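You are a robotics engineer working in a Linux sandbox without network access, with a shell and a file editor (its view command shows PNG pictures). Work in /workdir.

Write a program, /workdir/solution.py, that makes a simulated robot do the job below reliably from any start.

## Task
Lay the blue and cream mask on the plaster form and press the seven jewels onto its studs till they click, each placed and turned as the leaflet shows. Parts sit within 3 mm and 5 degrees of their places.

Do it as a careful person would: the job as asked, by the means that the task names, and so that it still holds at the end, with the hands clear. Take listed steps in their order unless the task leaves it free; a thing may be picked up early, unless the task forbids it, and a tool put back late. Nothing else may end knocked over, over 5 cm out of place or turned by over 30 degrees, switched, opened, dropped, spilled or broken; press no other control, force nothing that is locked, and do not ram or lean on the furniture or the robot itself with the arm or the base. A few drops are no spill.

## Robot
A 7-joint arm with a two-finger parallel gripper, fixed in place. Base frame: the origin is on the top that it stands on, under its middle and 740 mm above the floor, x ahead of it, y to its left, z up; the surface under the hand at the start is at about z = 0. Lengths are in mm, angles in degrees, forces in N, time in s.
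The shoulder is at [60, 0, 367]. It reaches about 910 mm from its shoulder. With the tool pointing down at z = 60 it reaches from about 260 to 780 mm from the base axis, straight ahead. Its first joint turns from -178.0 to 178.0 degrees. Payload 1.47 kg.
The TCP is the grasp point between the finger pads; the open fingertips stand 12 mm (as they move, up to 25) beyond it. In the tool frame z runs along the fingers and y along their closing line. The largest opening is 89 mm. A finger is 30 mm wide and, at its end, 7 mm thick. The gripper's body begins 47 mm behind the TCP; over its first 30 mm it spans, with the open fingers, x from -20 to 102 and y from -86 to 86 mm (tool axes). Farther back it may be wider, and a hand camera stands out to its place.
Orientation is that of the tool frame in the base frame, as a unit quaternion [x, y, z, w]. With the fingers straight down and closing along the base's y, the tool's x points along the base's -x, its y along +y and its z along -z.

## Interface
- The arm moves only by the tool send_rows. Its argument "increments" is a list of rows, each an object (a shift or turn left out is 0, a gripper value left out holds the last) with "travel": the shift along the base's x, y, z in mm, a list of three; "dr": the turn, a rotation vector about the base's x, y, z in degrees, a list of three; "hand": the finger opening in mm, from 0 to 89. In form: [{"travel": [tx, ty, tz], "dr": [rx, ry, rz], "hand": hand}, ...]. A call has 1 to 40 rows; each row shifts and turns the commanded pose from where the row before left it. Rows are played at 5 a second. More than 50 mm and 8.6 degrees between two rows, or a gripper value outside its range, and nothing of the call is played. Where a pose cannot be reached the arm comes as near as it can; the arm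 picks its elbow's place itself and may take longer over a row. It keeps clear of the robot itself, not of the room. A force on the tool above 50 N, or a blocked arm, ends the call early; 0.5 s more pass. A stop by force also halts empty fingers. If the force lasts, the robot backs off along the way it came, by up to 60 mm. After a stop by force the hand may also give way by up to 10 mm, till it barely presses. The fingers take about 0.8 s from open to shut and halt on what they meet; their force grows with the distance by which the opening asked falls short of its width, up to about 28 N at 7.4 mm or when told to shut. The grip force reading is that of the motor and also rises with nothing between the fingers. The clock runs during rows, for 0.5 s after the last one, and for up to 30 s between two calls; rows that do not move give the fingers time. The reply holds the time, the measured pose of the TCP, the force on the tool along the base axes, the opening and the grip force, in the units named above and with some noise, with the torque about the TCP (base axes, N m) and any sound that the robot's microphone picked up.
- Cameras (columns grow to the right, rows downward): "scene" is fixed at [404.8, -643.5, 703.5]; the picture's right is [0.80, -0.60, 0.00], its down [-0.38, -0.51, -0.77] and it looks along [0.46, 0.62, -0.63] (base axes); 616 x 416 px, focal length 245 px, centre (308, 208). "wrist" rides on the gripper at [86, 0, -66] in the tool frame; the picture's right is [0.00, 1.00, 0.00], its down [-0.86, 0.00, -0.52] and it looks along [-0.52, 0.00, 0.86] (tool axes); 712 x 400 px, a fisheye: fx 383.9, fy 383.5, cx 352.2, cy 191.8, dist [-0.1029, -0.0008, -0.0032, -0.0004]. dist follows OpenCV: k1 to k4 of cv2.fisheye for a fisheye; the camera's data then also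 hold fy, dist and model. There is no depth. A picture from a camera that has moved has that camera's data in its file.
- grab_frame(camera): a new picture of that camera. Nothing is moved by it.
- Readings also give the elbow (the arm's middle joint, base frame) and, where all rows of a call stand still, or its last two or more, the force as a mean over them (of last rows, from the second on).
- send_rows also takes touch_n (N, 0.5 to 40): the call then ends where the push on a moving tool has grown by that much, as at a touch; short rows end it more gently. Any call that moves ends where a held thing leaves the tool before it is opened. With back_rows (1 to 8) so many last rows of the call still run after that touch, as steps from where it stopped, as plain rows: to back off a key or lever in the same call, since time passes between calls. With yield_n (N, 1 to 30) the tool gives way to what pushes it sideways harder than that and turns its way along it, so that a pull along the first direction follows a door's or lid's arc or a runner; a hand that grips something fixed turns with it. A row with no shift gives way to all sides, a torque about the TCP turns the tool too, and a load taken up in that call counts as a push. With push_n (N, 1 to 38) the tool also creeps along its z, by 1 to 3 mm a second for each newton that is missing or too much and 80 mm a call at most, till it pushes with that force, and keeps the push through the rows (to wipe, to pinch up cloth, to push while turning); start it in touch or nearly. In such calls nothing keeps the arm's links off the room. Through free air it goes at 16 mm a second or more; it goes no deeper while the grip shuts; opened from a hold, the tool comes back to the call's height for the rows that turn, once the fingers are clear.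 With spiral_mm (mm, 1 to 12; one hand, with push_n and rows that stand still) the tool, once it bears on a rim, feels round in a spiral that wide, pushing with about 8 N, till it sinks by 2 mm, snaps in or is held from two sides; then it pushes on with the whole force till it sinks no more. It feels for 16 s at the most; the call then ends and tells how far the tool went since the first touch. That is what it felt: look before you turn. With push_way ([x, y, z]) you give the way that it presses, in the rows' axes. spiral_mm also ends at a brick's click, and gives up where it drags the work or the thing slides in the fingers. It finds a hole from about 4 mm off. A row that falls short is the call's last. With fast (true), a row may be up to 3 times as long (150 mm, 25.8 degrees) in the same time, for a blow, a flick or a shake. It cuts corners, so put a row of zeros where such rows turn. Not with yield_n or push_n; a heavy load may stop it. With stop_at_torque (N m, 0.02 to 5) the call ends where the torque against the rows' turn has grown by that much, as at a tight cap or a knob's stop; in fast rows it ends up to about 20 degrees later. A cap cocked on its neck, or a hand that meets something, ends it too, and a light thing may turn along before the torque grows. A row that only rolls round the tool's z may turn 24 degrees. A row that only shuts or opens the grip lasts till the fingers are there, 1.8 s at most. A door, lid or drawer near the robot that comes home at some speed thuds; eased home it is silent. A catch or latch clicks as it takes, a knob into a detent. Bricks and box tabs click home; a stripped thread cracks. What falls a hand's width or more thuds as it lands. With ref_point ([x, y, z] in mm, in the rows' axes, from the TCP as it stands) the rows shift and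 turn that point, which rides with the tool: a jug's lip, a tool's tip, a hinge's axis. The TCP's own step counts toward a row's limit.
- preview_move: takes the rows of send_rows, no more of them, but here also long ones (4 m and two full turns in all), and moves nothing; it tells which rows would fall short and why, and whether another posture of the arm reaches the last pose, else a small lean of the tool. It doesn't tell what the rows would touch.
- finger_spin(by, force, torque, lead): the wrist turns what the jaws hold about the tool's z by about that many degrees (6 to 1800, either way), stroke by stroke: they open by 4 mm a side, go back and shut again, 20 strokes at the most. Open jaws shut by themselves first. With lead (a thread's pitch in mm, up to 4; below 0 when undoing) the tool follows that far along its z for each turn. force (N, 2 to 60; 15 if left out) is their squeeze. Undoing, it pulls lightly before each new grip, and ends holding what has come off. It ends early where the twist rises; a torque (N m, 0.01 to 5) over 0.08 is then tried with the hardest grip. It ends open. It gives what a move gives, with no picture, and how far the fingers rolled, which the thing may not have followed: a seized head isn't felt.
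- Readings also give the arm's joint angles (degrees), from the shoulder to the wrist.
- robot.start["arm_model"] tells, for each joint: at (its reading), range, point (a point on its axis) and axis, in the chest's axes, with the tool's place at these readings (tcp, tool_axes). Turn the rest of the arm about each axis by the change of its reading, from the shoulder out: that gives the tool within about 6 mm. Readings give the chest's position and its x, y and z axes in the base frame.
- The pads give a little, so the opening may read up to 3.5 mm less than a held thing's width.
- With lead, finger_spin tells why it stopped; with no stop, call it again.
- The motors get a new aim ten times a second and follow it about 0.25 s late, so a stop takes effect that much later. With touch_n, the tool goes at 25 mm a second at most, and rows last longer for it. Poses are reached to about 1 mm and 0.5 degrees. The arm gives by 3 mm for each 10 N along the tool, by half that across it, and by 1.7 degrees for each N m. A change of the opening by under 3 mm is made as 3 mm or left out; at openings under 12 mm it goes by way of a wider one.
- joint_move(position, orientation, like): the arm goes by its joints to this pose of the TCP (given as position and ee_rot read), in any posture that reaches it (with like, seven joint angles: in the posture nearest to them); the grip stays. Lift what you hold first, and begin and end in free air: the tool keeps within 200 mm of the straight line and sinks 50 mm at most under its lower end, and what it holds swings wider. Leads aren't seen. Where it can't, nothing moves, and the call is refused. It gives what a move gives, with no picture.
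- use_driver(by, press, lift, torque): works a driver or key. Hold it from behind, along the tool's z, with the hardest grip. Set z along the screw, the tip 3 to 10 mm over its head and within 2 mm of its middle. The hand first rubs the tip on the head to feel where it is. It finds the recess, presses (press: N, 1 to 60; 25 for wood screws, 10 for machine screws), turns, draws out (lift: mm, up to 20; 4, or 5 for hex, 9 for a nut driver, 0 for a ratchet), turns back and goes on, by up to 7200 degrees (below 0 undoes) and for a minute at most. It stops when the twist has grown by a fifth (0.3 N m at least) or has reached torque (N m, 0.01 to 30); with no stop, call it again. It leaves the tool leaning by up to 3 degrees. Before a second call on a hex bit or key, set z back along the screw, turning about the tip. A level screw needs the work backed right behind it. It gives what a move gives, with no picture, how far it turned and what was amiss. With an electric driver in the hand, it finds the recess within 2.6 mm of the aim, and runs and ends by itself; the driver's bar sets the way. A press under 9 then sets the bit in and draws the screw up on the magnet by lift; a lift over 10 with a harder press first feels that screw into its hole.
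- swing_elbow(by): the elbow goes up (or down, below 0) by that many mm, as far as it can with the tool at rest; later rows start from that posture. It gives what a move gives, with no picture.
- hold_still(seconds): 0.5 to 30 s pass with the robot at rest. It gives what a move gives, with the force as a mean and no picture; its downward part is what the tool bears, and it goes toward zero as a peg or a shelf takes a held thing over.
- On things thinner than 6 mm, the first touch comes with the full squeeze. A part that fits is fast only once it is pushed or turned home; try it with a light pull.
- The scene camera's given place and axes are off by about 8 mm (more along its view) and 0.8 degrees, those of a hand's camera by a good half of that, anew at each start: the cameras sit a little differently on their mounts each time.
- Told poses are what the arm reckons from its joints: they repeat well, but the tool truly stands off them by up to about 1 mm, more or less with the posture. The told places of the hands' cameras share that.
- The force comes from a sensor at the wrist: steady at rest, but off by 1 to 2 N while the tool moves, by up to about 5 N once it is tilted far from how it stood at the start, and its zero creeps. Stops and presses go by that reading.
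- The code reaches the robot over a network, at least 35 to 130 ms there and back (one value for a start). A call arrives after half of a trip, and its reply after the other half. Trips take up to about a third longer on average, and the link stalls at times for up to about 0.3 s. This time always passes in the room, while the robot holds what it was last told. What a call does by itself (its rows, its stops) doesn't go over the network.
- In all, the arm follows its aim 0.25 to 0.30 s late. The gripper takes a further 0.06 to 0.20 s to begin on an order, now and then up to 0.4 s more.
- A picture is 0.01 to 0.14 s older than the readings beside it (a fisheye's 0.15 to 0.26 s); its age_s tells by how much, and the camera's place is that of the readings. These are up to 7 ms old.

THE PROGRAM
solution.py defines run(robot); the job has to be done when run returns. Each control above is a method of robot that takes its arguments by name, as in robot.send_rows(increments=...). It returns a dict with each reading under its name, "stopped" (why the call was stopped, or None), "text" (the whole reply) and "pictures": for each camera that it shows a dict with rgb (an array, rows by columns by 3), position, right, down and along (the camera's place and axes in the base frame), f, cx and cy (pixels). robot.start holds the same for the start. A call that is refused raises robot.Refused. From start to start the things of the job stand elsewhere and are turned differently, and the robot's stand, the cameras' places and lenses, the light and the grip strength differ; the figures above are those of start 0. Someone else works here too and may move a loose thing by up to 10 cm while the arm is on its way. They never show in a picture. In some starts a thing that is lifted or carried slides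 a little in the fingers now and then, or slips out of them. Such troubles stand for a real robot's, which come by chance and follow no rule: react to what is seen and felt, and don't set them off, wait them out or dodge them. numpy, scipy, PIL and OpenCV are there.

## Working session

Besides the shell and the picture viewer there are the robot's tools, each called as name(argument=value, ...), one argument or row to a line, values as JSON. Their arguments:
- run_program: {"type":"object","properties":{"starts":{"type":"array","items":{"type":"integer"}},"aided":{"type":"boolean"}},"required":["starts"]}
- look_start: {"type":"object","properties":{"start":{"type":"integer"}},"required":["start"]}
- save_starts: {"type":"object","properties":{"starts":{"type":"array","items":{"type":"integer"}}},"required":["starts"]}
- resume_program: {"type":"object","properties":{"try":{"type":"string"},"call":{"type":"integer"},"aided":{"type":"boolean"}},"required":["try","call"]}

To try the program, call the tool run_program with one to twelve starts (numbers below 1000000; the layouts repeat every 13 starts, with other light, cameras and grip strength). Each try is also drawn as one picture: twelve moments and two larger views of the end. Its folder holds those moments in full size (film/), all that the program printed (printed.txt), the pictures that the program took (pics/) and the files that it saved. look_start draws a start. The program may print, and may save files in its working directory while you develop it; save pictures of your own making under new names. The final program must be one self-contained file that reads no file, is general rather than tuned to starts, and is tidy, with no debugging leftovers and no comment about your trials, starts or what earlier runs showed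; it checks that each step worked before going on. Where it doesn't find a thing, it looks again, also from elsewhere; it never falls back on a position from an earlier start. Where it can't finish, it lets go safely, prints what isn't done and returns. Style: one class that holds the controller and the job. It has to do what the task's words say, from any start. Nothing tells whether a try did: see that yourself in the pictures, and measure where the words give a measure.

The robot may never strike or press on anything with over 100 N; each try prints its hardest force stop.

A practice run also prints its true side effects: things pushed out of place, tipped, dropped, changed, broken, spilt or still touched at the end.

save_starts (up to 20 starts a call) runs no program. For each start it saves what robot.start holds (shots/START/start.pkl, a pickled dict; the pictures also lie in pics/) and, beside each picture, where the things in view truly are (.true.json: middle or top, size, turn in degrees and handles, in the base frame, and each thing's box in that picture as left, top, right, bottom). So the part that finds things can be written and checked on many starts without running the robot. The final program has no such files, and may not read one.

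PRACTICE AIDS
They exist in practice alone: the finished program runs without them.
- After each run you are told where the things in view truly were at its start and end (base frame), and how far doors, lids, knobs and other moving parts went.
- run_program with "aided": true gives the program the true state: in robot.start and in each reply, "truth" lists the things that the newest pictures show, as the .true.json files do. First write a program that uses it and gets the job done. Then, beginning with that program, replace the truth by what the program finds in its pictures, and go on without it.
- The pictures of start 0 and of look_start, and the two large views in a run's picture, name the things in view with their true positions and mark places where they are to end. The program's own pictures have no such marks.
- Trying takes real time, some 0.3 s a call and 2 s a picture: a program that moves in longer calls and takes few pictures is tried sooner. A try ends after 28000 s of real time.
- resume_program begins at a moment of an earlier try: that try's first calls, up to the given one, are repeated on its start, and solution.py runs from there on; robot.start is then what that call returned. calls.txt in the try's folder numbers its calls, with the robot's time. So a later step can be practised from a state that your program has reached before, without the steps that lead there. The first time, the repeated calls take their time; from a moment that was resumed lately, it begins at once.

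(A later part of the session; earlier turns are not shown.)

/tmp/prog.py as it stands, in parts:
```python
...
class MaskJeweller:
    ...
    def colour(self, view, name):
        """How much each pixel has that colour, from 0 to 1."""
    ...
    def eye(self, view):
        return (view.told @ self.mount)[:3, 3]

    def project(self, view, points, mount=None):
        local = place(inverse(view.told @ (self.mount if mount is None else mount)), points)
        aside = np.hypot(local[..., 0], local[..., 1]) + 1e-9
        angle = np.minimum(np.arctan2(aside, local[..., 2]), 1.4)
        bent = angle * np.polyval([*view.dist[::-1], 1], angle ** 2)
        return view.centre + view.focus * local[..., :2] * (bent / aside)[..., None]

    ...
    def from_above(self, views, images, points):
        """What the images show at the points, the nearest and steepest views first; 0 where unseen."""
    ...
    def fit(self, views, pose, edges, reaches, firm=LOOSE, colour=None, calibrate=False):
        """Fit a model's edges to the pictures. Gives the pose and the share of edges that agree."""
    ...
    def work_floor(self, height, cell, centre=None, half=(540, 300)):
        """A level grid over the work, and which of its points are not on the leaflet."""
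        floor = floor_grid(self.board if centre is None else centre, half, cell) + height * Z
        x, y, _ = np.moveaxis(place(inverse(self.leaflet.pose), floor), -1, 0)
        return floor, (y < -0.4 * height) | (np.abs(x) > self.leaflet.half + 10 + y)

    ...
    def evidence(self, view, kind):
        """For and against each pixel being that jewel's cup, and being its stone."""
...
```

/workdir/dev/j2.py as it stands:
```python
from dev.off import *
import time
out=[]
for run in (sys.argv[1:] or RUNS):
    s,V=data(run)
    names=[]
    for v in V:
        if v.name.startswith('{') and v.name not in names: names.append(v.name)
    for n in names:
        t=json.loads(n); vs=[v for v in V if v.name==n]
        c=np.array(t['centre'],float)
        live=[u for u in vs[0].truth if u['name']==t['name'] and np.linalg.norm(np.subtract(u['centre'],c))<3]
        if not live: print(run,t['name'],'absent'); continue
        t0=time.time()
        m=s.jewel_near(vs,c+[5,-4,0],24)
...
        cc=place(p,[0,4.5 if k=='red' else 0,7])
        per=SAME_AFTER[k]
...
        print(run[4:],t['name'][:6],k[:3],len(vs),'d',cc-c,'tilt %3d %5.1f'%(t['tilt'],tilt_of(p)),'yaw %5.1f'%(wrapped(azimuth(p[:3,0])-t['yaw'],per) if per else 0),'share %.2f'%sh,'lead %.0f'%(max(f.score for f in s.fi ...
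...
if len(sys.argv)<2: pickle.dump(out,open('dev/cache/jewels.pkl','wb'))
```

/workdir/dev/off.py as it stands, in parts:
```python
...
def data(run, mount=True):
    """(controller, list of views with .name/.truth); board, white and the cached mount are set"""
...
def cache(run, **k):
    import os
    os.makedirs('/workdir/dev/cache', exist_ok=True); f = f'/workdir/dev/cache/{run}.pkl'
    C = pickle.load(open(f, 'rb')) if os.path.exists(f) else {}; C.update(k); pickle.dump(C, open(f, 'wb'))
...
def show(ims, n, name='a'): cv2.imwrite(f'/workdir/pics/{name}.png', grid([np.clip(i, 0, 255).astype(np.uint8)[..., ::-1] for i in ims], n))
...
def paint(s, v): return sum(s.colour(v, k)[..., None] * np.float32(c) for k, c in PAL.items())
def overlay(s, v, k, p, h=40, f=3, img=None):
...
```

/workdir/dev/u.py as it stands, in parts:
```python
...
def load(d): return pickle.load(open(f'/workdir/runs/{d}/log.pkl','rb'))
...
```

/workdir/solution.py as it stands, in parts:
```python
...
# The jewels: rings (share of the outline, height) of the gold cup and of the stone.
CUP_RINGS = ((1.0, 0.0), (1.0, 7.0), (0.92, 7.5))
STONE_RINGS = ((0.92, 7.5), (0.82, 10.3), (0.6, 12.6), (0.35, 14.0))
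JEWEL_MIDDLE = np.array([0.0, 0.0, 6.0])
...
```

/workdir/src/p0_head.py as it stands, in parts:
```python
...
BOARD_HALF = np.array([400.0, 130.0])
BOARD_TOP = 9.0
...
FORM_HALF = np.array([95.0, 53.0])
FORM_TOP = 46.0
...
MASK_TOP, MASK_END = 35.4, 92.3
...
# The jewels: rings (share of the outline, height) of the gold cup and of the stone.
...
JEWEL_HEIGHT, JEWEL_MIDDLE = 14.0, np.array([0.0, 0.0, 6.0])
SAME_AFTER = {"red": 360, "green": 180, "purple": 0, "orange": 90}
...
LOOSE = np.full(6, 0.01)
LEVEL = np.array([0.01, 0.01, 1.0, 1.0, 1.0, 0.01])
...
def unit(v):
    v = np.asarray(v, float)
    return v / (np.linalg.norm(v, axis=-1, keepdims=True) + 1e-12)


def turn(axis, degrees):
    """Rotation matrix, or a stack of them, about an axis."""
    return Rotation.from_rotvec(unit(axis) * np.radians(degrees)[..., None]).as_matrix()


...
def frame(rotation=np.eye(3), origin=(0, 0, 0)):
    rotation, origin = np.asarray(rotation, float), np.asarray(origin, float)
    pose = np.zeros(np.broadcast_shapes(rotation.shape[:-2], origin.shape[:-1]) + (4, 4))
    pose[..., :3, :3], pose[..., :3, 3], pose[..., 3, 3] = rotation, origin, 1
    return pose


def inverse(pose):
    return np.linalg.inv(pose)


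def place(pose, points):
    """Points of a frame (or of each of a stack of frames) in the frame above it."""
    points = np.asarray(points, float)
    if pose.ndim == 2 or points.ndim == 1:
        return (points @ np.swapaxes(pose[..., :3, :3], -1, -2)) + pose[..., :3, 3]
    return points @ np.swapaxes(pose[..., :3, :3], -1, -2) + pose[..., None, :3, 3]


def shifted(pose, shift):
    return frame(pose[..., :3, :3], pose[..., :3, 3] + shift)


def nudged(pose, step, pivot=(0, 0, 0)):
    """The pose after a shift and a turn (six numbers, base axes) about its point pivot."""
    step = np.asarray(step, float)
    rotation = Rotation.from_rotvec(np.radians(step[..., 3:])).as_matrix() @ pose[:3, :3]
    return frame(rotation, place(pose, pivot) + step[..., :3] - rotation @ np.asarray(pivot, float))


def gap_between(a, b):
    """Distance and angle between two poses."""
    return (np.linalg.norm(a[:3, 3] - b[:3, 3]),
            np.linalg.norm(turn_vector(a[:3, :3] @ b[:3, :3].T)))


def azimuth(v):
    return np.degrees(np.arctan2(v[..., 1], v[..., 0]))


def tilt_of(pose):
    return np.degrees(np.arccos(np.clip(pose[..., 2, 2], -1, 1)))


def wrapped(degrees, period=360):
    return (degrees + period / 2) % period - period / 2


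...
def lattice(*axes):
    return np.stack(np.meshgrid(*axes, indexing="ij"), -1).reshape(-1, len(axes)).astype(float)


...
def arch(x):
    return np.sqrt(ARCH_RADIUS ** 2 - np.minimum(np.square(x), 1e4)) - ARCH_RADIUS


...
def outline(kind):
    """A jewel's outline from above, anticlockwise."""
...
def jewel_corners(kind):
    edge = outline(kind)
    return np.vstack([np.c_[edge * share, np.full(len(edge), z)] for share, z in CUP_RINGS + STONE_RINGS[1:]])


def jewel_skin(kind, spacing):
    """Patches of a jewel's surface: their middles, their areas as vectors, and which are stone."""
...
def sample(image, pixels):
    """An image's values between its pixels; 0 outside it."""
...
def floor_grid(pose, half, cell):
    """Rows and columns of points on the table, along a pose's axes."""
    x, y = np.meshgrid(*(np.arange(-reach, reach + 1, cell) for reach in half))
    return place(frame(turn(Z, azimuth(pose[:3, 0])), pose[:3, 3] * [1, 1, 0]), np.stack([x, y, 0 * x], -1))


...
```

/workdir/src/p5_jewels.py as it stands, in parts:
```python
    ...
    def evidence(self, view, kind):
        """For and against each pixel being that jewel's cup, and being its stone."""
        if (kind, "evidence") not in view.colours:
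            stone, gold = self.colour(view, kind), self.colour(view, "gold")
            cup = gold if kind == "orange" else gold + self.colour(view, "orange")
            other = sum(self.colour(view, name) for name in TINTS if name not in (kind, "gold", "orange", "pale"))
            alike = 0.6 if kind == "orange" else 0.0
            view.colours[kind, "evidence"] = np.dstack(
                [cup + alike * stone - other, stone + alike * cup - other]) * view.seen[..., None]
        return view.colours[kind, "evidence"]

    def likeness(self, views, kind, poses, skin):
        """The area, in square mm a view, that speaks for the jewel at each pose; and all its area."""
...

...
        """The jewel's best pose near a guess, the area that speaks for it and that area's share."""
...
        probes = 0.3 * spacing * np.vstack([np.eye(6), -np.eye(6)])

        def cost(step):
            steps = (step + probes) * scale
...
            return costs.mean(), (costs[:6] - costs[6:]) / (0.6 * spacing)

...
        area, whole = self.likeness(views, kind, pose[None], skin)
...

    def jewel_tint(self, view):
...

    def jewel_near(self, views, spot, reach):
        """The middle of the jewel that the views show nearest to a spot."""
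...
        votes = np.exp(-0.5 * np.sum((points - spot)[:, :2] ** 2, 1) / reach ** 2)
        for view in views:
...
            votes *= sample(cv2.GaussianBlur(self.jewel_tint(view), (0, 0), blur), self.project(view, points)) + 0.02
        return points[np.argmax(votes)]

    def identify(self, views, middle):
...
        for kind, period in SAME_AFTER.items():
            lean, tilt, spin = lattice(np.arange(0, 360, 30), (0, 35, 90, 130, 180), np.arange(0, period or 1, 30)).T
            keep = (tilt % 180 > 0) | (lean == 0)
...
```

View /workdir/pics/a.png

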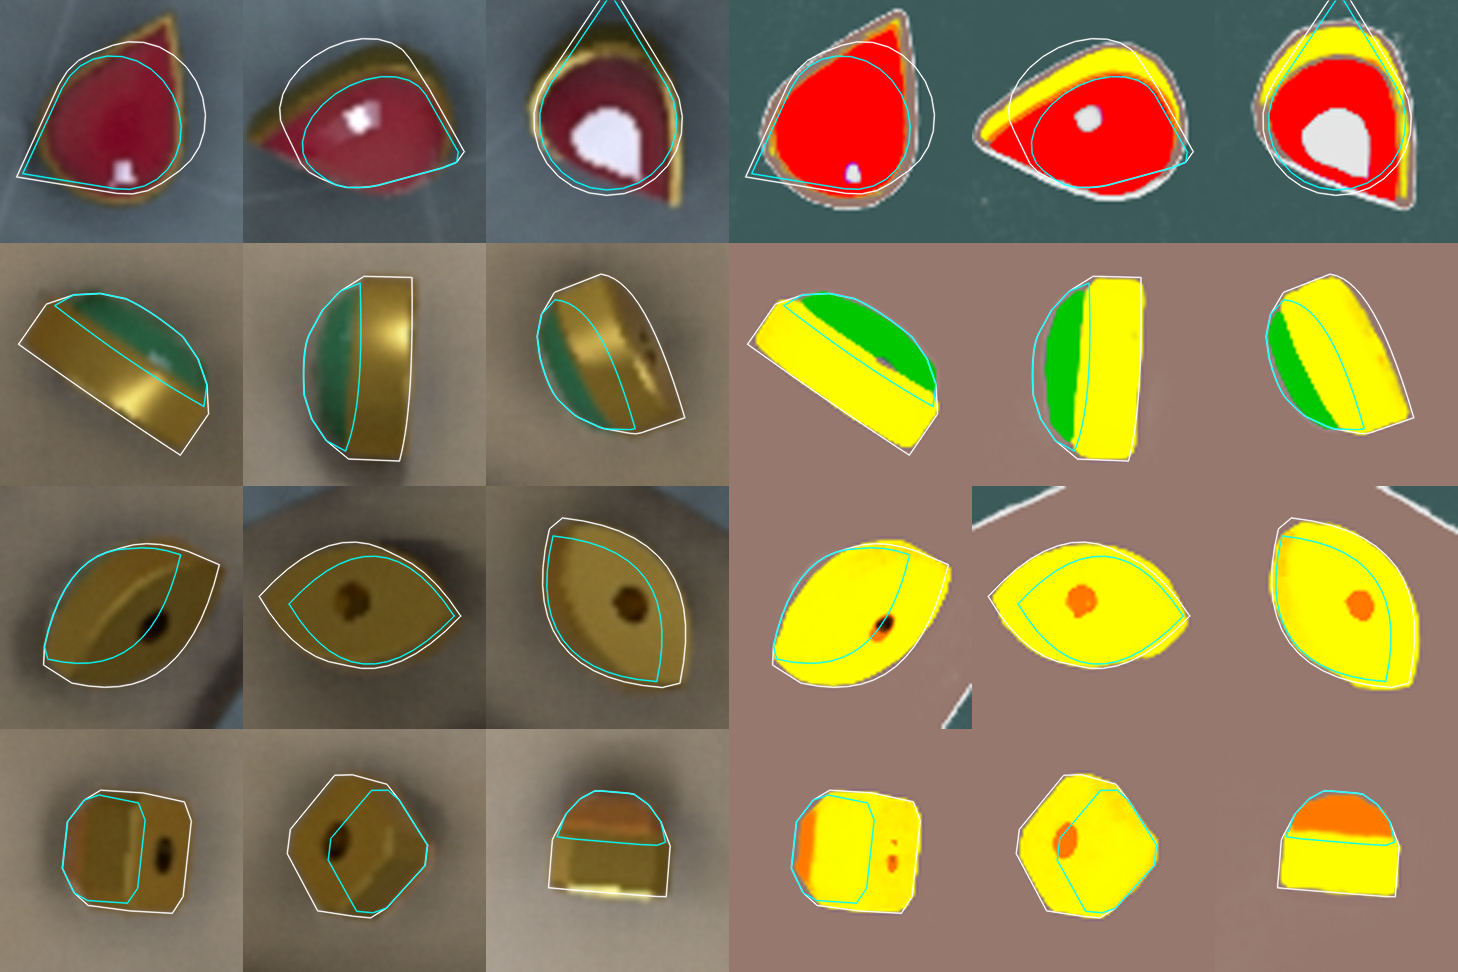

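```bash
cd /workdir && python3 - <<'E'
p='src/p5_jewels.py'; t=open(p).read()
a=t.index('    def fit_jewel'); 
t=t[:a]+'''    def fit_jewel(self, views, kind, pose, firm=LOOSE, level=None, spacing=0.8):
        """The jewel's best pose near a guess, the area that speaks for it and that area's share."""
        skin, corners, scale = jewel_skin(kind, spacing), jewel_corners(kind), np.array([1, 1, 1, 6, 6, 6])
        probes = 0.3 * spacing * np.vstack([np.eye(6), -np.eye(6)])

        def cost(step):
            steps = (step + probes) * scale
            poses = nudged(pose, steps, JEWEL_MIDDLE)
            costs = 30 * np.sum((steps * firm) ** 2, 1) - self.likeness(views, kind, poses, skin)[0]
            if level is not None:
                costs += 4 * (place(poses, corners)[..., 2].min(1) - level) ** 2
            return costs.mean(), (costs[:6] - costs[6:]) / (0.6 * spacing)

        found = minimize(cost, np.zeros(6), jac=True, method="L-BFGS-B", options={"maxfun": 30, "maxls": 5, "ftol": 1e-5})
        pose = nudged(pose, found.x * scale, JEWEL_MIDDLE)
        area, whole = self.likeness(views, kind, pose[None], skin)
        return SimpleNamespace(kind=kind, pose=pose, level=level, score=-found.fun, share=area[0] / whole[0])

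    def jewel_tint(self, view):
        """How much each pixel has a jewel's colour, with the glints on the stones filled in."""
        tint = sum(self.colour(view, name) for name in ("gold", *SAME_AFTER))
        return np.maximum(tint, ndimage.binary_fill_holes(tint > 0.5) * self.colour(view, "pale"))

    def jewel_near(self, views, spot, reach):
        """The middle of the jewel that the views show nearest to a spot."""
        steps = np.arange(-reach, reach + 1, 1.5)
        points = lattice(steps, steps, np.arange(4, 19, 2)) + spot * [1, 1, 0]
        votes = np.exp(-0.5 * np.sum((points - spot)[:, :2] ** 2, 1) / reach ** 2)
        for view in views:
            blur = 6 * view.focus[0] / np.linalg.norm(self.eye(view) - spot)
            votes *= sample(cv2.GaussianBlur(self.jewel_tint(view), (0, 0), blur), self.project(view, points)) + 0.02
        return points[np.argmax(votes)]

    def identify(self, views, middle):
        """The jewel round a point: of which kind it is and how it rests on the board or the table."""
        guesses, sight = [], np.mean([unit(self.eye(view) - middle) for view in views], 0)
        for kind, period in SAME_AFTER.items():
            lean, tilt, spin = lattice(np.arange(0, 360, 30), (0, 35, 90, 130, 180), np.arange(0, period or 1, 30)).T
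            keep = (tilt % 180 > 0) | (lean == 0)
            rotations, tilt = (turn(Z, lean) @ turn(X, tilt) @ turn(Z, spin))[keep], tilt[keep]
            poses = frame(rotations, middle - rotations @ [*outline(kind).mean(0), JEWEL_MIDDLE[2]])
            lowest = place(poses, jewel_corners(kind))[..., 2].min(1)
            for level in (0, BOARD_TOP):
                resting = shifted(poses, np.outer(level - lowest, sight / sight[2]))
                areas = self.likeness(views, kind, resting, jewel_skin(kind, 2.5))[0]
                for angle in np.unique(tilt):
                    best = np.argmax(np.where(tilt == angle, areas, -np.inf))
                    guesses.append((areas[best], kind, resting[best], level))
        fits = [self.fit_jewel(views, kind, pose, LOOSE, level, 1.8)
                for _, kind, pose, level in sorted(guesses, key=lambda guess: -guess[0])[:8]]
        best = max(fits, key=lambda fit: fit.score)
        self.fits = fits
        return self.fit_jewel(views, best.kind, best.pose, LOOSE, best.level)
'''
open(p,'w').write(t)
p='src/p0_head.py'; t=open(p).read()
t=t.replace("CUP_RINGS = ((1.0, 0.0), (1.0, 7.0), (0.92, 7.5))","CUP_RINGS = ((1.0, 0.0), (1.0, 8.0), (0.9, 8.3))")
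t=t.replace("STONE_RINGS = ((0.92, 7.5), (0.82, 10.3), (0.6, 12.6), (0.35, 14.0))","STONE_RINGS = ((0.9, 8.3), (0.82, 10.6), (0.66, 12.6), (0.45, 14.0))")
open(p,'w').write(t)
p='dev/j2.py'; t=open(p).read()
t=t.replace("k,p,sh=s.identify(vs,m)","j=s.identify(vs,m); k,p,sh=j.kind,j.pose,j.share")
t=t.replace("second=max([f[0][1] for f in s.fits if f[1]!=k]+[0])","second=max([f.score for f in s.fits if f.kind!=k]+[0])").replace("max(f[0][1] for f in s.fits)","max(f.score for f in s.fits)")
t=t.replace("out.append((run,n,k,p))","out.append((run,n,k,p,j.level))")
open(p,'w').write(t)
E
dev/py dev/j2.py
```

```text
start13 red te gre 3 d [ 3.16 -1.84  0.5 ] tilt 180 140.3 yaw  87.5 share 0.88 lead 20 low -0.4 1.2s
start13 green  gre 3 d [-0.13 -0.44 -0.29] tilt   0   0.8 yaw   1.2 share 0.68 lead 235 low 8.6 1.3s
start13 green  gre 3 d [-0.01 -0.63 -0.16] tilt   0   0.8 yaw   0.9 share 0.55 lead 189 low 8.7 1.6s
start13 purple pur 3 d [-0.19 -0.53  0.29] tilt   0   2.6 yaw   0.0 share 0.61 lead 184 low 8.9 1.3s
start13 purple pur 3 d [-0.28 -0.37 -0.09] tilt   0   1.3 yaw   0.0 share 0.62 lead 188 low 8.7 1.2s
start13 orange ora 3 d [-0.11 -0.74 -0.58] tilt   0   0.6 yaw  -1.6 share 0.63 lead 4 low 8.3 1.4s
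start13 orange ora 3 d [ 0.19 -0.38 -0.47] tilt   0   0.1 yaw  -0.6 share 0.69 lead 11 low 8.5 1.4s
start1 red te red 3 d [-0.32 -0.62 -0.43] tilt   0   0.5 yaw   1.7 share 0.62 lead 259 low 8.5 1.4s
start1 green  gre 3 d [-0.48 -0.54 -0.26] tilt   0   1.0 yaw   0.8 share 0.55 lead 180 low 8.6 1.4s
start1 green  gre 3 d [ 0.24 -1.19 -0.23] tilt   0   2.2 yaw  -0.3 share 0.69 lead 228 low 8.4 1.5s
start1 purple pur 3 d [ 0.08 -0.77  0.34] tilt   0   3.3 yaw   0.0 share 0.54 lead 163 low 8.8 1.0s
start1 purple pur 3 d [ 0.18 -0.88  0.  ] tilt   0   1.6 yaw   0.0 share 0.61 lead 184 low 8.7 1.1s
start1 orange ora 3 d [-0.22 -0.91 -0.78] tilt   0   0.1 yaw  -0.8 share 0.66 lead 11 low 8.2 1.3s
start1 orange ora 3 d [-0.22 -0.45 -0.42] tilt   0   1.1 yaw  -1.4 share 0.63 lead 4 low 8.4 1.3s
start2 red te red 3 d [-0.24 -0.95 -0.19] tilt   0   0.3 yaw   0.2 share 0.66 lead 262 low 8.8 1.5s
start2 green  gre 3 d [-0.82 -0.42  0.11] tilt  33  35.3 yaw  -1.0 share 0.74 lead 236 low -0.4 1.4s
start2 green  gre 3 d [-0.3  -0.36 -0.72] tilt   0   0.6 yaw   0.7 share 0.72 lead 239 low 8.2 1.5s
start2 purple pur 3 d [-0.37 -1.   -0.31] tilt   0   0.6 yaw   0.0 share 0.61 lead 183 low 8.6 1.3s
start2 purple pur 3 d [-0.12 -0.94 -0.31] tilt   0   0.2 yaw   0.0 share 0.56 lead 166 low 8.7 1.2s
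start2 orange ora 3 d [-0.13 -0.44 -0.53] tilt   0   1.1 yaw  -0.2 share 0.76 lead 12 low 8.3 1.2s
start2 orange ora 3 d [-0.26 -0.36 -0.79] tilt 137 126.3 yaw  -0.3 share 0.90 lead 44 low -0.4 1.1s
start16 red te red 3 d [ 0.2  -1.67 -0.25] tilt   0   1.7 yaw   0.8 share 0.67 lead 284 low 8.4 1.6s
start16 green  gre 3 d [ 0.25 -1.15 -0.49] tilt   0   1.9 yaw  -0.3 share 0.70 lead 236 low 8.2 1.5s
start16 green  gre 3 d [ 0.26 -1.25 -0.62] tilt   0   1.9 yaw  -0.2 share 0.68 lead 228 low 8.1 1.4s
start16 purple pur 3 d [-0.25 -1.48 -0.26] tilt   0   0.8 yaw   0.0 share 0.61 lead 183 low 8.6 1.2s
start16 purple pur 3 d [ 0.2 -0.7 -0.6] tilt   0   0.5 yaw   0.0 share 0.62 lead 185 low 8.3 1.2s
start16 orange ora 3 d [-0.52 -1.06 -0.39] tilt   0   0.3 yaw  -1.2 share 0.69 lead 14 low 8.6 1.1s
start16 orange ora 3 d [-0.23 -1.4   0.26] tilt   0   3.2 yaw  -5.6 share 0.69 lead 11 low 8.8 1.3s
start17 red te red 3 d [-0.31  0.05 -0.03] tilt   0   0.4 yaw  -0.3 share 0.63 lead 267 low 8.9 1.3s
start17 green  gre 3 d [-0.26  0.36 -0.49] tilt   0   1.0 yaw  -0.1 share 0.73 lead 247 low 8.4 1.4s
start17 green  gre 3 d [-0.23  0.6  -0.58] tilt   0   0.3 yaw  -1.3 share 0.69 lead 226 low 8.4 1.4s
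start17 purple pur 3 d [ 0.19  0.42 -0.13] tilt 180 164.1 yaw   0.0 share 0.83 lead 8 low -1.0 1.4s
start17 purple pur 3 d [-0.15  0.22 -0.45] tilt   0   0.1 yaw   0.0 share 0.61 lead 181 low 8.5 1.2s
start17 orange ora 3 d [ 0.11  0.23 -0.69] tilt   0   0.1 yaw   0.0 share 0.68 lead 6 low 8.3 1.3s
start17 orange ora 3 d [-0.48  0.8  -0.99] tilt   0   0.3 yaw  -2.3 share 0.60 lead 4 low 8.0 1.2s
start18 red te red 3 d [ 0.18 -0.51  0.21] tilt  32  35.1 yaw  -0.7 share 0.75 lead 283 low -0.9 1.4s
start18 green  gre 3 d [ 2.29 -0.85 -8.87] tilt   0   0.7 yaw  -2.2 share 0.83 lead 272 low 0.0 1.4s
start18 green  gre 3 d [ 0.58 -0.9  -0.34] tilt  38  37.2 yaw   1.1 share 0.75 lead 235 low -0.5 1.5s
start18 purple pur 3 d [ 0.47 -1.33 -0.48] tilt   0   0.1 yaw   0.0 share 0.63 lead 187 low 8.5 1.3s
start18 purple pur 3 d [ 0.55 -1.05  0.23] tilt   0   2.2 yaw   0.0 share 0.63 lead 188 low 8.9 1.3s
start18 orange ora 3 d [ 0.49 -0.77 -0.69] tilt   0   0.3 yaw  -0.6 share 0.64 lead 7 low 8.3 1.2s
start18 orange ora 3 d [ 0.53 -1.36 -0.74] tilt   0   0.1 yaw  -0.2 share 0.74 lead 15 low 8.2 1.3s
start6 red te red 3 d [ 4.78 -4.4  -0.01] tilt   0   1.4 yaw 164.8 share 0.41 lead 179 low 8.6 1.3s
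start6 green  gre 3 d [0.04 0.01 0.35] tilt   0   2.2 yaw   1.1 share 0.77 lead 260 low 9.0 1.3s
start6 green  gre 3 d [0.59 0.35 0.28] tilt   0   2.5 yaw   0.9 share 0.64 lead 214 low 8.8 1.3s
start6 purple pur 3 d [ 0.38  0.27 -0.55] tilt   0   0.2 yaw   0.0 share 0.62 lead 185 low 8.4 1.1s
start6 purple pur 3 d [ 0.51 -0.44 -0.07] tilt   0   1.4 yaw   0.0 share 0.65 lead 194 low 8.7 1.1s
016_start6 orange square jewel absent
start6 orange ora 3 d [ 0.12 -0.49 -0.53] tilt   0   0.2 yaw   0.8 share 0.77 lead 18 low 8.4 1.3s
start7 red te red 3 d [ 0.08  0.88 -0.14] tilt   0   0.7 yaw   0.6 share 0.70 lead 302 low 8.7 1.3s
016_start7 green pointed jewel absent
start7 green  gre 3 d [-0.34  0.84 -0.59] tilt   0   0.0 yaw   0.7 share 0.78 lead 269 low 8.4 1.2s
start7 purple pur 3 d [ 0.11  1.29 -0.06] tilt   0   1.2 yaw   0.0 share 0.65 lead 196 low 8.7 1.2s
start7 purple pur 3 d [-0.08  0.61 -0.31] tilt   0   0.9 yaw   0.0 share 0.66 lead 198 low 8.5 1.1s
start7 orange ora 3 d [-0.13  1.56 -0.81] tilt   0   0.2 yaw  -0.3 share 0.71 lead 8 low 8.2 1.3s
start7 orange ora 3 d [ 0.59  0.7  -0.54] tilt   0   0.5 yaw  -0.4 share 0.83 lead 77 low -0.6 1.0s
start8 red te red 3 d [-0.83 -0.07 -0.65] tilt   0   0.1 yaw  -2.5 share 0.57 lead 237 low 8.3 1.3s
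start8 green  gre 3 d [-1.04  0.13 -0.33] tilt  90  92.4 yaw  -0.4 share 0.74 lead 155 low -0.9 1.3s
start8 green  gre 3 d [-1.58  0.2  -1.06] tilt 130 132.7 yaw   1.5 share 0.83 lead 56 low -1.2 1.3s
start8 purple pur 3 d [-0.8   0.52 -0.32] tilt  38  32.5 yaw   0.0 share 0.64 lead 201 low -0.3 1.1s
start8 purple pur 3 d [-0.76 -0.19 -0.67] tilt   0   0.6 yaw   0.0 share 0.62 lead 185 low 8.2 1.1s
start8 orange ora 3 d [-1.16  0.85 -0.53] tilt   0   0.3 yaw  -0.2 share 0.66 lead 11 low 8.4 1.3s
start8 orange ora 3 d [-1.46  0.79 -1.44] tilt 122 122.4 yaw  -0.7 share 0.83 lead 62 low -1.0 1.3s
start22 red te red 3 d [-0.44  0.04 -0.63] tilt   0   0.0 yaw   1.4 share 0.68 lead 264 low 8.4 1.3s
start22 green  gre 3 d [-1.    1.2  -0.23] tilt   0   0.9 yaw   2.4 share 0.63 lead 205 low 8.6 1.3s
start22 green  gre 3 d [-0.22  0.29 -0.23] tilt   0   1.3 yaw  -1.4 share 0.69 lead 245 low 8.6 1.3s
start22 purple pur 3 d [-0.75  1.11 -0.32] tilt   0   0.9 yaw   0.0 share 0.57 lead 171 low 8.5 1.2s
start22 purple pur 3 d [-0.97  0.3  -0.54] tilt   0   0.9 yaw   0.0 share 0.62 lead 185 low 8.3 1.1s
start22 orange ora 3 d [-1.18  0.19 -0.13] tilt   0   1.2 yaw  -2.3 share 0.68 lead 16 low 8.7 1.2s
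start22 orange pur 3 d [ 0.76  0.69 -7.78] tilt   0 146.1 yaw   0.0 share 0.67 lead 3 low 0.0 1.3s
016_start23 red teardrop jewel absent
016_start23 green pointed jewel absent
016_start23 green pointed jewel absent
016_start23 purple round jewel absent
016_start23 purple round jewel absent
016_start23 orange square jewel absent
016_start23 orange square jewel absent
start24 red te red 3 d [0.65 0.36 0.09] tilt   0   2.2 yaw  -0.8 share 0.57 lead 237 low 8.8 1.3s
start24 green  gre 3 d [ 0.41  0.05 -0.46] tilt   0   0.5 yaw  -0.2 share 0.66 lead 217 low 8.5 1.3s
start24 green  gre 3 d [ 0.44  0.02 -0.17] tilt   0   0.9 yaw  -0.1 share 0.65 lead 215 low 8.7 1.2s
start24 purple pur 3 d [ 0.7  -0.07 -0.12] tilt  37  33.1 yaw   0.0 share 0.67 lead 200 low -0.2 1.2s
start24 purple pur 3 d [0.82 0.11 0.15] tilt   0   2.5 yaw   0.0 share 0.62 lead 187 low 8.7 1.2s
start24 orange ora 3 d [ 0.11 -0.37 -0.96] tilt   0   0.2 yaw   0.7 share 0.76 lead 18 low 8.0 1.2s
start24 orange ora 3 d [ 0.96 -0.18 -0.57] tilt   0   0.1 yaw  -0.3 share 0.71 lead 21 low 8.4 1.3s
start12 red te red 3 d [-0.02 -0.97  0.19] tilt  41  43.6 yaw   1.7 share 0.64 lead 240 low -0.9 1.3s
start12 green  gre 3 d [ 2.65 -1.33 -9.16] tilt   0   0.5 yaw  -2.3 share 0.69 lead 224 low -0.3 1.4s
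start12 green  gre 3 d [-0.31 -0.91 -0.44] tilt   0   1.0 yaw  -0.1 share 0.70 lead 234 low 8.4 1.1s
start12 purple pur 3 d [-0.11 -1.01 -0.16] tilt   0   1.0 yaw   0.0 share 0.59 lead 177 low 8.7 1.1s
start12 purple pur 3 d [-0.18 -0.92 -0.07] tilt   0   1.9 yaw   0.0 share 0.61 lead 183 low 8.6 1.1s
start12 orange ora 3 d [ 0.37 -0.33 -0.99] tilt   0   0.1 yaw  -0.7 share 0.72 lead 11 low 8.0 1.2s
start12 orange ora 3 d [ 0.48 -0.8  -0.84] tilt   0   0.1 yaw   0.4 share 0.70 lead 8 low 8.1 1.1s
```

```bash
cd /workdir && python3 - <<'E'
p='src/p5_jewels.py'; t=open(p).read()
t=t.replace("middle - rotations @ [*outline(kind).mean(0), JEWEL_MIDDLE[2]])","middle - rotations @ JEWEL_MIDDLE)")
t=t.replace("for level in (0, BOARD_TOP):","for level in levels:")
t=t.replace('''        for kind, period in SAME_AFTER.items():
            lean''','''        outside = np.max(np.abs(place(inverse(self.board), middle)[:2]) - BOARD_HALF)
        levels = [0.0] * int(outside > -10) + [BOARD_TOP] * int(outside < 8)
        for kind, period in SAME_AFTER.items():
            lean''')
t=t.replace('gold + self.colour(view, "orange")','gold + 0.3 * self.colour(view, "orange")')
open(p,'w').write(t)
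E
cat > /tmp/a.py <<'E'
from dev.off import *
ims=[]
for run,i in [('016_start22',6),('016_start13',5),('016_start17',6),('016_start18',1)]:
    s,V=data(run)
    names=[]
    for v in V:
        if v.name.startswith('{') and v.name not in names: names.append(v.name)
    n=names[i]
    t=json.loads(n); vs=[v for v in V if v.name==n]
    m=s.jewel_near(vs,np.array(t['centre'],float)+[5,-4,0],24)
    j=s.identify(vs,m); k,p=j.kind,j.pose; print(m,t['centre'],[(f.kind,round(f.score),round(tilt_of(f.pose))) for f in s.fits],[v.told[:3,2] for v in vs])
    ims+=[overlay(s,v,k,p) for v in vs]+[overlay(s,v,k,p,img=paint(s,v)) for v in vs]
show(ims,6)
E
dev/py /tmp/a.py
```

```text
[312. -71.  12.] [313.0, -70.0, 16.0] [('orange', 192, 33), ('orange', 199, 0), ('orange', 162, 80), ('orange', 196, 27), ('orange', 154, 170), ('orange', 195, 0), ('orange', 130, 130), ('orange', 128, 92)] [array([ 0.,  0., -1.]), array([ 0.49,  0.13, -0.86]), array([-0.13,  0.48, -0.87])]
[167.5 314.   10. ] [167.0, 315.0, 16.0] [('orange', 153, 29), ('orange', 170, 1), ('orange', 130, 87), ('orange', 151, 24), ('orange', 166, 1), ('orange', 119, 172), ('orange', 100, 131), ('orange', 96, 91)] [array([ 0.  ,  0.01, -1.  ]), array([-0.16, -0.47, -0.87]), array([ 0.47, -0.16, -0.87])]
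[511.5 204.5  10. ] [511.0, 204.0, 16.0] [('orange', 159, 0), ('orange', 154, 1), ('orange', 92, 90), ('orange', 79, 119), ('orange', 53, 178), ('purple', -3, 92), ('purple', -9, 128), ('purple', -24, 2)] [array([ 0.  , -0.01, -1.  ]), array([-0.2 ,  0.45, -0.87]), array([ 0.41, -0.29, -0.87])]
[189. 184.   6.] [187.0, 185.0, 16.0] [('green', 234, 1), ('green', 229, 2), ('green', 87, 79), ('green', 78, 80), ('green', 11, 176), ('orange', -142, 169), ('orange', -152, 91), ('orange', -175, 135)] [array([ 0.26, -0.02, -0.97]), array([ 0.26, -0.03, -0.97]), array([ 0.26, -0.02, -0.97])]
```

View /workdir/pics/a.png

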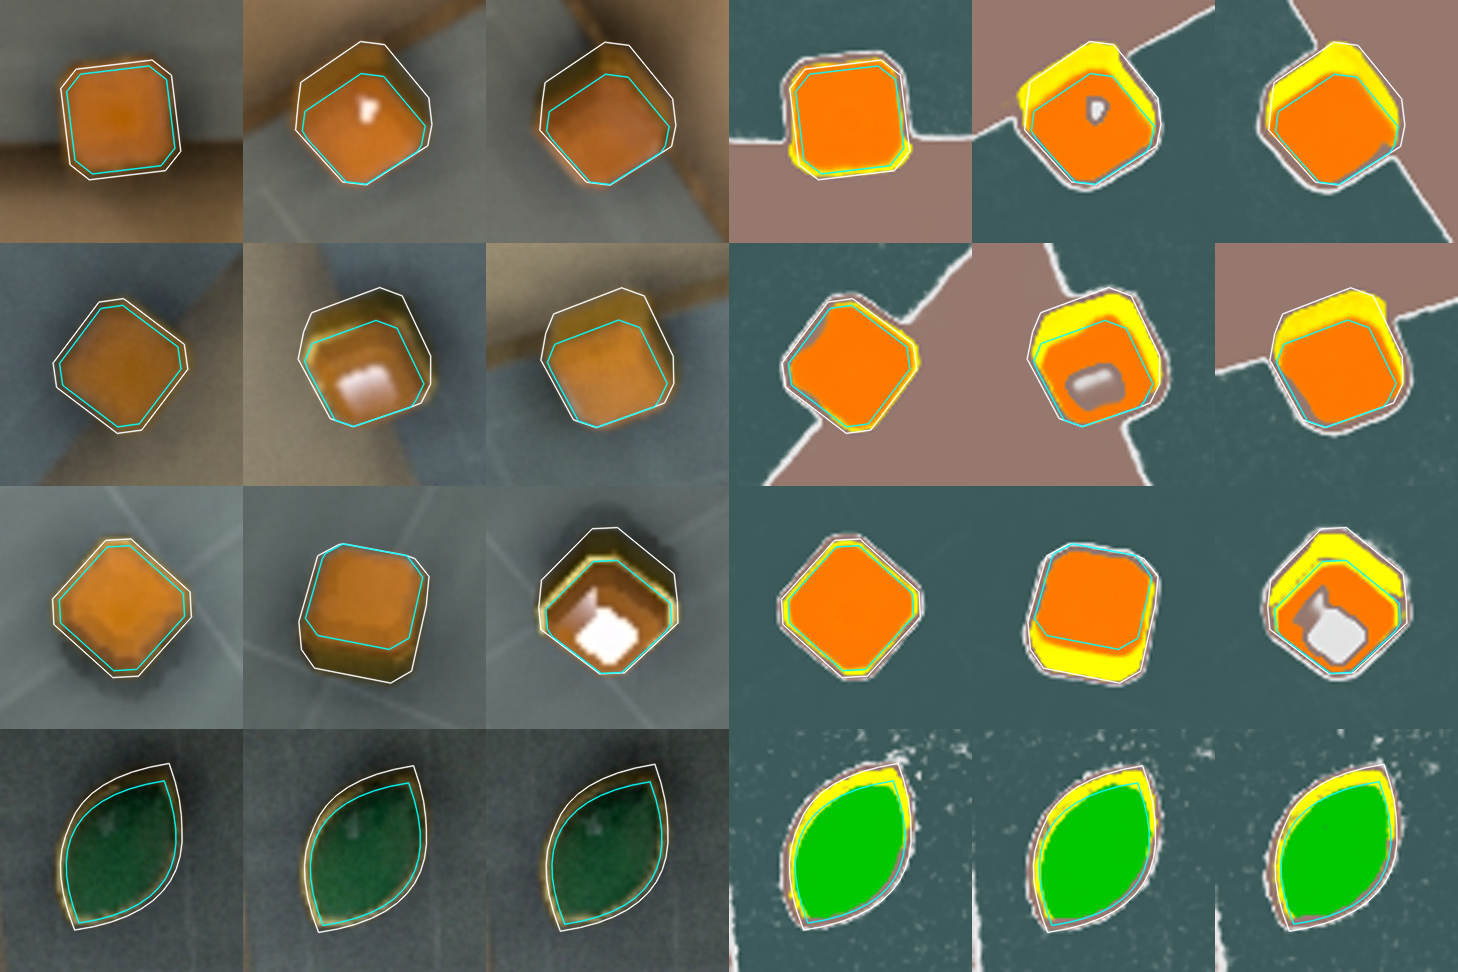

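```bash
cd /workdir && dev/py dev/j2.py > /tmp/j2.txt; awk '{print}' /tmp/j2.txt | grep -E "red te|tilt +[1-9]" ; cat > dev/j3.py <<'E'
from dev.off import *
import prog
J=pickle.load(open('dev/cache/jewels.pkl','rb'))
D=[]
for run in ['015_start8','016_start13','015_start2','016_start17','016_start12']:
    s,V=data(run)
    for r,n,k,p,l in J:
        if r==run:
            vs=[v for v in V if v.name==n]
            for v in vs: e=s.evidence(v,k); v.colours={(k,'evidence'):e}; v.rgb=v.light=None
            D.append([s,vs,k,p,l])
    for v in V:
        if not v.name.startswith('{'): v.rgb=v.light=None
def setp(x):
    prog.CUP_RINGS=((1.,0.),(1.,x[0]),(x[1]/10,x[0]+.3)); prog.STONE_RINGS=((x[1]/10,x[0]+.3),(x[2]/10,10.6),(x[3]/10,12.6),(x[4]/10,14.))
x=np.array([8,9,8.2,6.6,4.5])
for it in range(4):
    def f(x):
        setp(x); return -np.mean([s.likeness(vs,k,p[None],jewel_skin(k,.4))[0][0] for s,vs,k,p,l in D])
    r=minimize(f,x,method='Powell',options=dict(xtol=.02,ftol=1e-4,maxfev=150)); x=r.x; setp(x)
    for d in D: d[3]=d[0].fit_jewel(d[1],d[2],d[3],LOOSE,d[4]).pose
    print(x,r.fun,np.mean([place(p,jewel_corners(k))[:,2].min()-l for s,vs,k,p,l in D]))
E
dev/py dev/j3.py
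```

```text
start13 red te red 3 d [ 0.15 -0.51 -0.37] tilt 180 175.5 yaw  -0.1 share 0.83 lead 37 low -0.8 1.3s
start1 red te red 3 d [-0.3  -0.58 -0.53] tilt   0   0.4 yaw   1.2 share 0.61 lead 251 low 8.4 1.4s
start2 red te red 3 d [-0.11 -0.83 -0.41] tilt   0   0.3 yaw  -0.0 share 0.64 lead 254 low 8.5 1.1s
start2 green  gre 3 d [-0.81 -0.42  0.11] tilt  33  35.3 yaw  -0.8 share 0.73 lead 235 low -0.4 1.3s
start2 orange ora 3 d [-0.26 -0.36 -0.79] tilt 137 126.3 yaw  -0.3 share 0.90 lead 49 low -0.4 1.0s
start16 red te red 3 d [ 0.27 -1.49 -0.07] tilt   0   2.1 yaw  -0.5 share 0.64 lead 271 low 8.5 1.1s
start17 red te red 3 d [-0.4   0.13 -0.  ] tilt   0   1.0 yaw   0.2 share 0.62 lead 266 low 8.8 1.2s
start17 purple pur 3 d [-0.29  0.61 -0.67] tilt 180 171.1 yaw   0.0 share 0.81 lead 4 low -1.2 1.2s
start18 red te red 3 d [ 0.06 -0.58  0.2 ] tilt  32  34.4 yaw  -0.5 share 0.70 lead 278 low -0.8 1.2s
start18 green  gre 3 d [ 0.58 -0.9  -0.33] tilt  38  37.2 yaw   1.2 share 0.74 lead 235 low -0.5 1.1s
start6 red te red 3 d [ 0.46 -0.1   0.07] tilt   0   2.2 yaw   0.8 share 0.56 lead 236 low 8.7 1.2s
start7 red te red 3 d [-0.04  0.88 -0.1 ] tilt   0   1.0 yaw   0.4 share 0.66 lead 286 low 8.7 1.2s
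start8 red te red 3 d [-0.82 -0.1  -0.68] tilt   0   0.0 yaw  -2.2 share 0.56 lead 237 low 8.3 1.3s
start8 green  gre 3 d [-1.06  0.16 -0.38] tilt  90  92.4 yaw  -0.1 share 0.74 lead 153 low -0.9 1.2s
start8 green  gre 3 d [-1.61  0.26 -1.03] tilt 130 132.2 yaw   1.7 share 0.82 lead 52 low -1.2 1.1s
start8 purple pur 3 d [-0.83  0.54 -0.38] tilt  38  32.3 yaw   0.0 share 0.64 lead 200 low -0.4 1.1s
start8 orange ora 3 d [-1.46  0.79 -1.44] tilt 122 122.4 yaw  -0.7 share 0.83 lead 72 low -1.0 1.2s
start22 red te red 3 d [-0.46  0.14 -0.57] tilt   0   0.2 yaw   1.6 share 0.64 lead 273 low 8.4 1.4s
016_start23 red teardrop jewel absent
start24 red te red 3 d [ 0.45 -0.08  0.32] tilt   0   2.3 yaw   2.8 share 0.55 lead 235 low 8.8 1.3s
start24 purple pur 3 d [ 0.71 -0.07 -0.09] tilt  37  33.2 yaw   0.0 share 0.66 lead 199 low -0.1 1.1s
start12 red te red 3 d [-0.04 -1.06  0.15] tilt  41  42.3 yaw   0.2 share 0.60 lead 237 low -0.8 1.3s
[ 7.64  9.29 -9.01  8.8  -8.57] -564.4373302325938 -1.686007224226487
[ 8.67  9.26 -9.1   8.89 -8.75] -632.1231116674004 -1.8087177910831957
[ 8.95  9.25 -9.15  8.92 -8.77] -638.0277399921996 -1.8568129313738768
[ 9.28  9.27 -9.15  8.93 -8.77] -639.6415898493391 -1.9096012931926019
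```

```bash
cd /workdir && python3 - <<'E'
p='src/p0_head.py'; t=open(p).read()
t=t.replace("CUP_RINGS = ((1.0, 0.0), (1.0, 8.0), (0.9, 8.3))","CUP_RINGS = ((1.0, 0.0), (1.0, 7.8), (0.92, 8.1))")
t=t.replace("STONE_RINGS = ((0.9, 8.3), (0.82, 10.6)","STONE_RINGS = ((0.92, 8.1), (0.83, 10.6)")
t=t.replace('''def gap_between(a, b):''','''def levelled(pose, height):
    """The pose set level at a height."""
    return frame(turn(Z, azimuth(pose[:3, 0])), [*pose[:2, 3], height])


def gap_between(a, b):''')
t=t.replace("place(frame(turn(Z, azimuth(pose[:3, 0])), pose[:3, 3] * [1, 1, 0]), np.stack","place(levelled(pose, 0), np.stack")
open(p,'w').write(t)
p='src/p5_jewels.py'; t=open(p).read()
t=t.replace('''    def jewel_near(''','''    def spot_jewels(self, views, centre=None, half=(540, 270)):
        """Small patches of jewel colour on and round the board, the nearest to it first."""
        floor, free = self.work_floor(13, 2, centre, half)
        clear = [SimpleNamespace(**{**vars(view), "seen": view.seen.copy()}) for view in views]
        for view in clear:
            for pose, top, reach in ((self.mask, MASK_TOP + 6, (97, 50)), (self.form, FORM_TOP, FORM_HALF)):
                if pose is not None:
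                    block = lattice(np.linspace(-1, 1, 9) * reach[0], (-reach[1], reach[1]), (0, 1))
                    block[:, 2] *= top + arch(block[:, 0])
                    hull = cv2.convexHull(self.project(view, place(pose, block)).astype(np.int32))
                    cv2.fillConvexPoly(view.seen, hull, 0)
        tint = self.from_above(clear, [self.jewel_tint(view) for view in views], floor) * free
        stones = {kind: cv2.blur(self.from_above(clear, [self.colour(view, kind) for view in views], floor), (7, 7))
                  for kind in SAME_AFTER}
        near, round_it = cv2.GaussianBlur(tint, (0, 0), 2.2), cv2.GaussianBlur(tint, (0, 0), 10)
        peaks = (near == cv2.dilate(near, np.ones((15, 15)))) & (near > 0.3) & (near > 2.2 * round_it)
        spots = []
        for peak in zip(*np.nonzero(peaks)):
            kind = max(stones, key=lambda name: stones[name][peak])
            spots.append(SimpleNamespace(kind=kind if stones[kind][peak] > 0.25 else None, doubt=12.0, tries=0,
                                         pose=frame(origin=floor[peak] - 4 * Z), strength=near[peak]))
        return sorted(spots, key=lambda spot: self.off_board(spot.pose[:3, 3]))

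    def off_board(self, points):
        """How far points lie outside the board's edge."""
        return np.max(np.abs(place(inverse(self.board), points)[..., :2]) - BOARD_HALF, -1)

    def jewel_near(''')
t=t.replace("outside = np.max(np.abs(place(inverse(self.board), middle)[:2]) - BOARD_HALF)","outside = self.off_board(middle)")
open(p,'w').write(t)
E
cat > dev/j4.py <<'E'
from dev.off import *
import time
for run in (sys.argv[1:] or RUNS):
    s,V=data(run)
    s.board=levelled(s.board,0)
    b,ag=s.fit(s.overview,s.board,board_edges,(12,6,3),LEVEL*100,'board')
    tb=[t for t in s.T if 'board' in t['name']][0]
    s.board=levelled(b,0); cache(run,board=s.board)
    t0=time.time()
    J=s.spot_jewels(s.overview)
    T=[t for t in s.T if t['name'].endswith('jewel')]
    print(run,'board',b[:3,3]-[*tb['centre'][:2],0],'%.1f %.2f'%(wrapped(azimuth(b[:3,0])-tb['yaw'],180),ag),len(J),'%.1fs'%(time.time()-t0))
    for j in J:
        d=[np.linalg.norm(j.pose[:2,3]-t['centre'][:2]) for t in T]; i=np.argmin(d)
        print('    %s/%s %.0f %.2f o%.0f;'%(str(j.kind)[:3],T[i]['name'][:3],d[i],j.strength,s.off_board(j.pose[:3,3])),end='')
    print()
E
dev/py dev/j4.py
```

```text
016_start13 board [-1.67  2.32 -0.  ] -0.4 0.27 7 1.1s
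    pur/pur 1 0.86 o-116;    gre/gre 3 0.86 o-102;    gre/gre 2 0.85 o-64;    pur/pur 0 0.85 o-18;    ora/ora 3 0.76 o-6;    ora/ora 4 0.75 o-2;    Non/red 5 0.93 o26;
016_start1 board [ 3.76 -0.71 -0.  ] 0.3 0.75 7 0.9s
    pur/pur 2 0.84 o-128;    ora/ora 2 0.70 o-104;    ora/ora 2 0.77 o-72;    gre/gre 3 0.84 o-60;    gre/gre 4 0.85 o-28;    pur/pur 4 0.84 o-22;    red/red 5 0.89 o0;
015_start2 board [ 4.18 -1.9  -0.  ] 0.7 0.66 7 0.9s
    pur/pur 1 0.86 o-74;    red/red 3 0.87 o-66;    gre/gre 0 0.62 o-52;    ora/ora 3 0.78 o-40;    pur/pur 2 0.82 o-18;    gre/gre 4 0.73 o-2;    Non/ora 6 0.76 o26;
016_start16 board [ 4.67  1.51 -0.  ] -1.0 0.63 6 0.9s
    red/red 1 0.91 o-106;    gre/gre 1 0.86 o-88;    gre/gre 1 0.86 o-82;    pur/pur 1 0.87 o-38;    ora/ora 1 0.54 o-28;    pur/pur 0 0.86 o-16;
016_start17 board [ 2.83 -0.84 -0.  ] 0.3 0.76 7 0.9s
    gre/gre 2 0.87 o-106;    red/red 6 0.89 o-66;    ora/ora 2 0.65 o-40;    ora/ora 1 0.81 o-34;    pur/pur 2 0.85 o-24;    gre/gre 1 0.84 o-12;    Non/pur 2 0.87 o28;
016_start18 board [ 2.81 -1.92 -0.  ] 0.1 0.73 7 0.9s
    pur/pur 1 0.84 o-124;    pur/pur 3 0.81 o-94;    ora/ora 1 0.79 o-74;    ora/ora 2 0.81 o-64;    gre/gre 2 0.88 o-22;    red/red 1 0.89 o4;    gre/gre 0 0.87 o4;
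016_start6 board [ 0.97 -2.05 -0.  ] 1.0 0.41 7 0.9s
    ora/ora 1 0.78 o-114;    gre/gre 1 0.84 o-82;    pur/pur 1 0.83 o-56;    ora/ora 1 0.75 o-38;    gre/gre 2 0.83 o-30;    red/red 5 0.87 o-22;    pur/pur 6 0.82 o-10;
016_start7 board [ 3.18  2.36 -0.  ] 0.4 0.75 7 0.9s
    ora/ora 2 0.75 o-98;    pur/pur 1 0.87 o-82;    gre/gre 2 0.84 o-66;    pur/pur 1 0.86 o-34;    red/red 3 0.92 o-32;    gre/gre 3 0.84 o-6;    ora/ora 1 0.79 o20;
015_start8 board [-4.56  3.92 -0.  ] -0.3 0.39 7 0.9s
    pur/pur 1 0.81 o-124;    ora/ora 3 0.73 o-118;    red/red 4 0.91 o-40;    pur/pur 5 0.74 o10;    Non/gre 6 0.85 o16;    Non/ora 7 0.69 o32;    Non/gre 9 0.73 o34;
016_start22 board [-0.    1.07 -0.  ] -0.3 0.35 7 0.9s
    ora/ora 1 0.71 o-82;    gre/gre 1 0.87 o-42;    pur/pur 0 0.86 o-36;    gre/gre 3 0.82 o-30;    pur/pur 4 0.85 o-28;    ora/ora 2 0.77 o-2;    red/red 3 0.89 o-0;
016_start23 board [-3.   -1.53 -0.  ] 0.0 0.26 7 0.9s
    gre/gre 1 0.81 o-76;    ora/ora 5 0.55 o-32;    pur/pur 1 0.80 o-12;    red/red 5 0.86 o-4;    ora/ora 3 0.79 o6;    pur/pur 3 0.79 o8;    Non/gre 5 0.89 o22;
015_start24 board [ 3.87 -0.55 -0.  ] -0.0 0.76 7 0.9s
    ora/ora 1 0.78 o-26;    gre/gre 3 0.88 o-20;    red/red 3 0.88 o-20;    pur/pur 2 0.86 o-16;    gre/gre 2 0.74 o-6;    ora/ora 1 0.72 o-2;    pur/pur 1 0.80 o8;
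016_start12 board [ 3.56 -2.25 -0.  ] 0.1 0.70 7 0.9s
    pur/pur 2 0.83 o-80;    gre/gre 4 0.88 o-56;    ora/ora 0 0.57 o-46;    ora/ora 0 0.73 o-36;    gre/gre 2 0.86 o-28;    pur/pur 4 0.77 o-10;    red/red 5 0.86 o2;
```

```bash
cd /workdir
cat > /tmp/a.py <<'E'
from dev.off import *
ims=[]
for run in ['008_start11','010_start11','012_start11']:
    L=load(run); print([l['name'] for l in L])
L=load('008_start11'); ims=[L[-1]['pic']['rgb'][::-1,::-1],L[-2]['pic']['rgb'][::-1,::-1]]
L=load('012_start11'); ims+=[l['pic']['rgb'][::-1,::-1] for l in L[-2:]]
L=load('010_start11'); ims+=[l['pic']['rgb'][::-1,::-1] for l in L if l['name'] in('grip','hover2')]
show(ims,2)
E
dev/py /tmp/a.py
```

```text
['pre', 'down', 'grip', 'lift', 'hover', 'hover2', 'touch', 'open', 'seated', 'seated', 'seated', 'seated']
['pre', 'down', 'grip', 'lift', 'hover', 'hover2', 'pressed', 'open', 'away']
['pressed', 'away', 'close']
```

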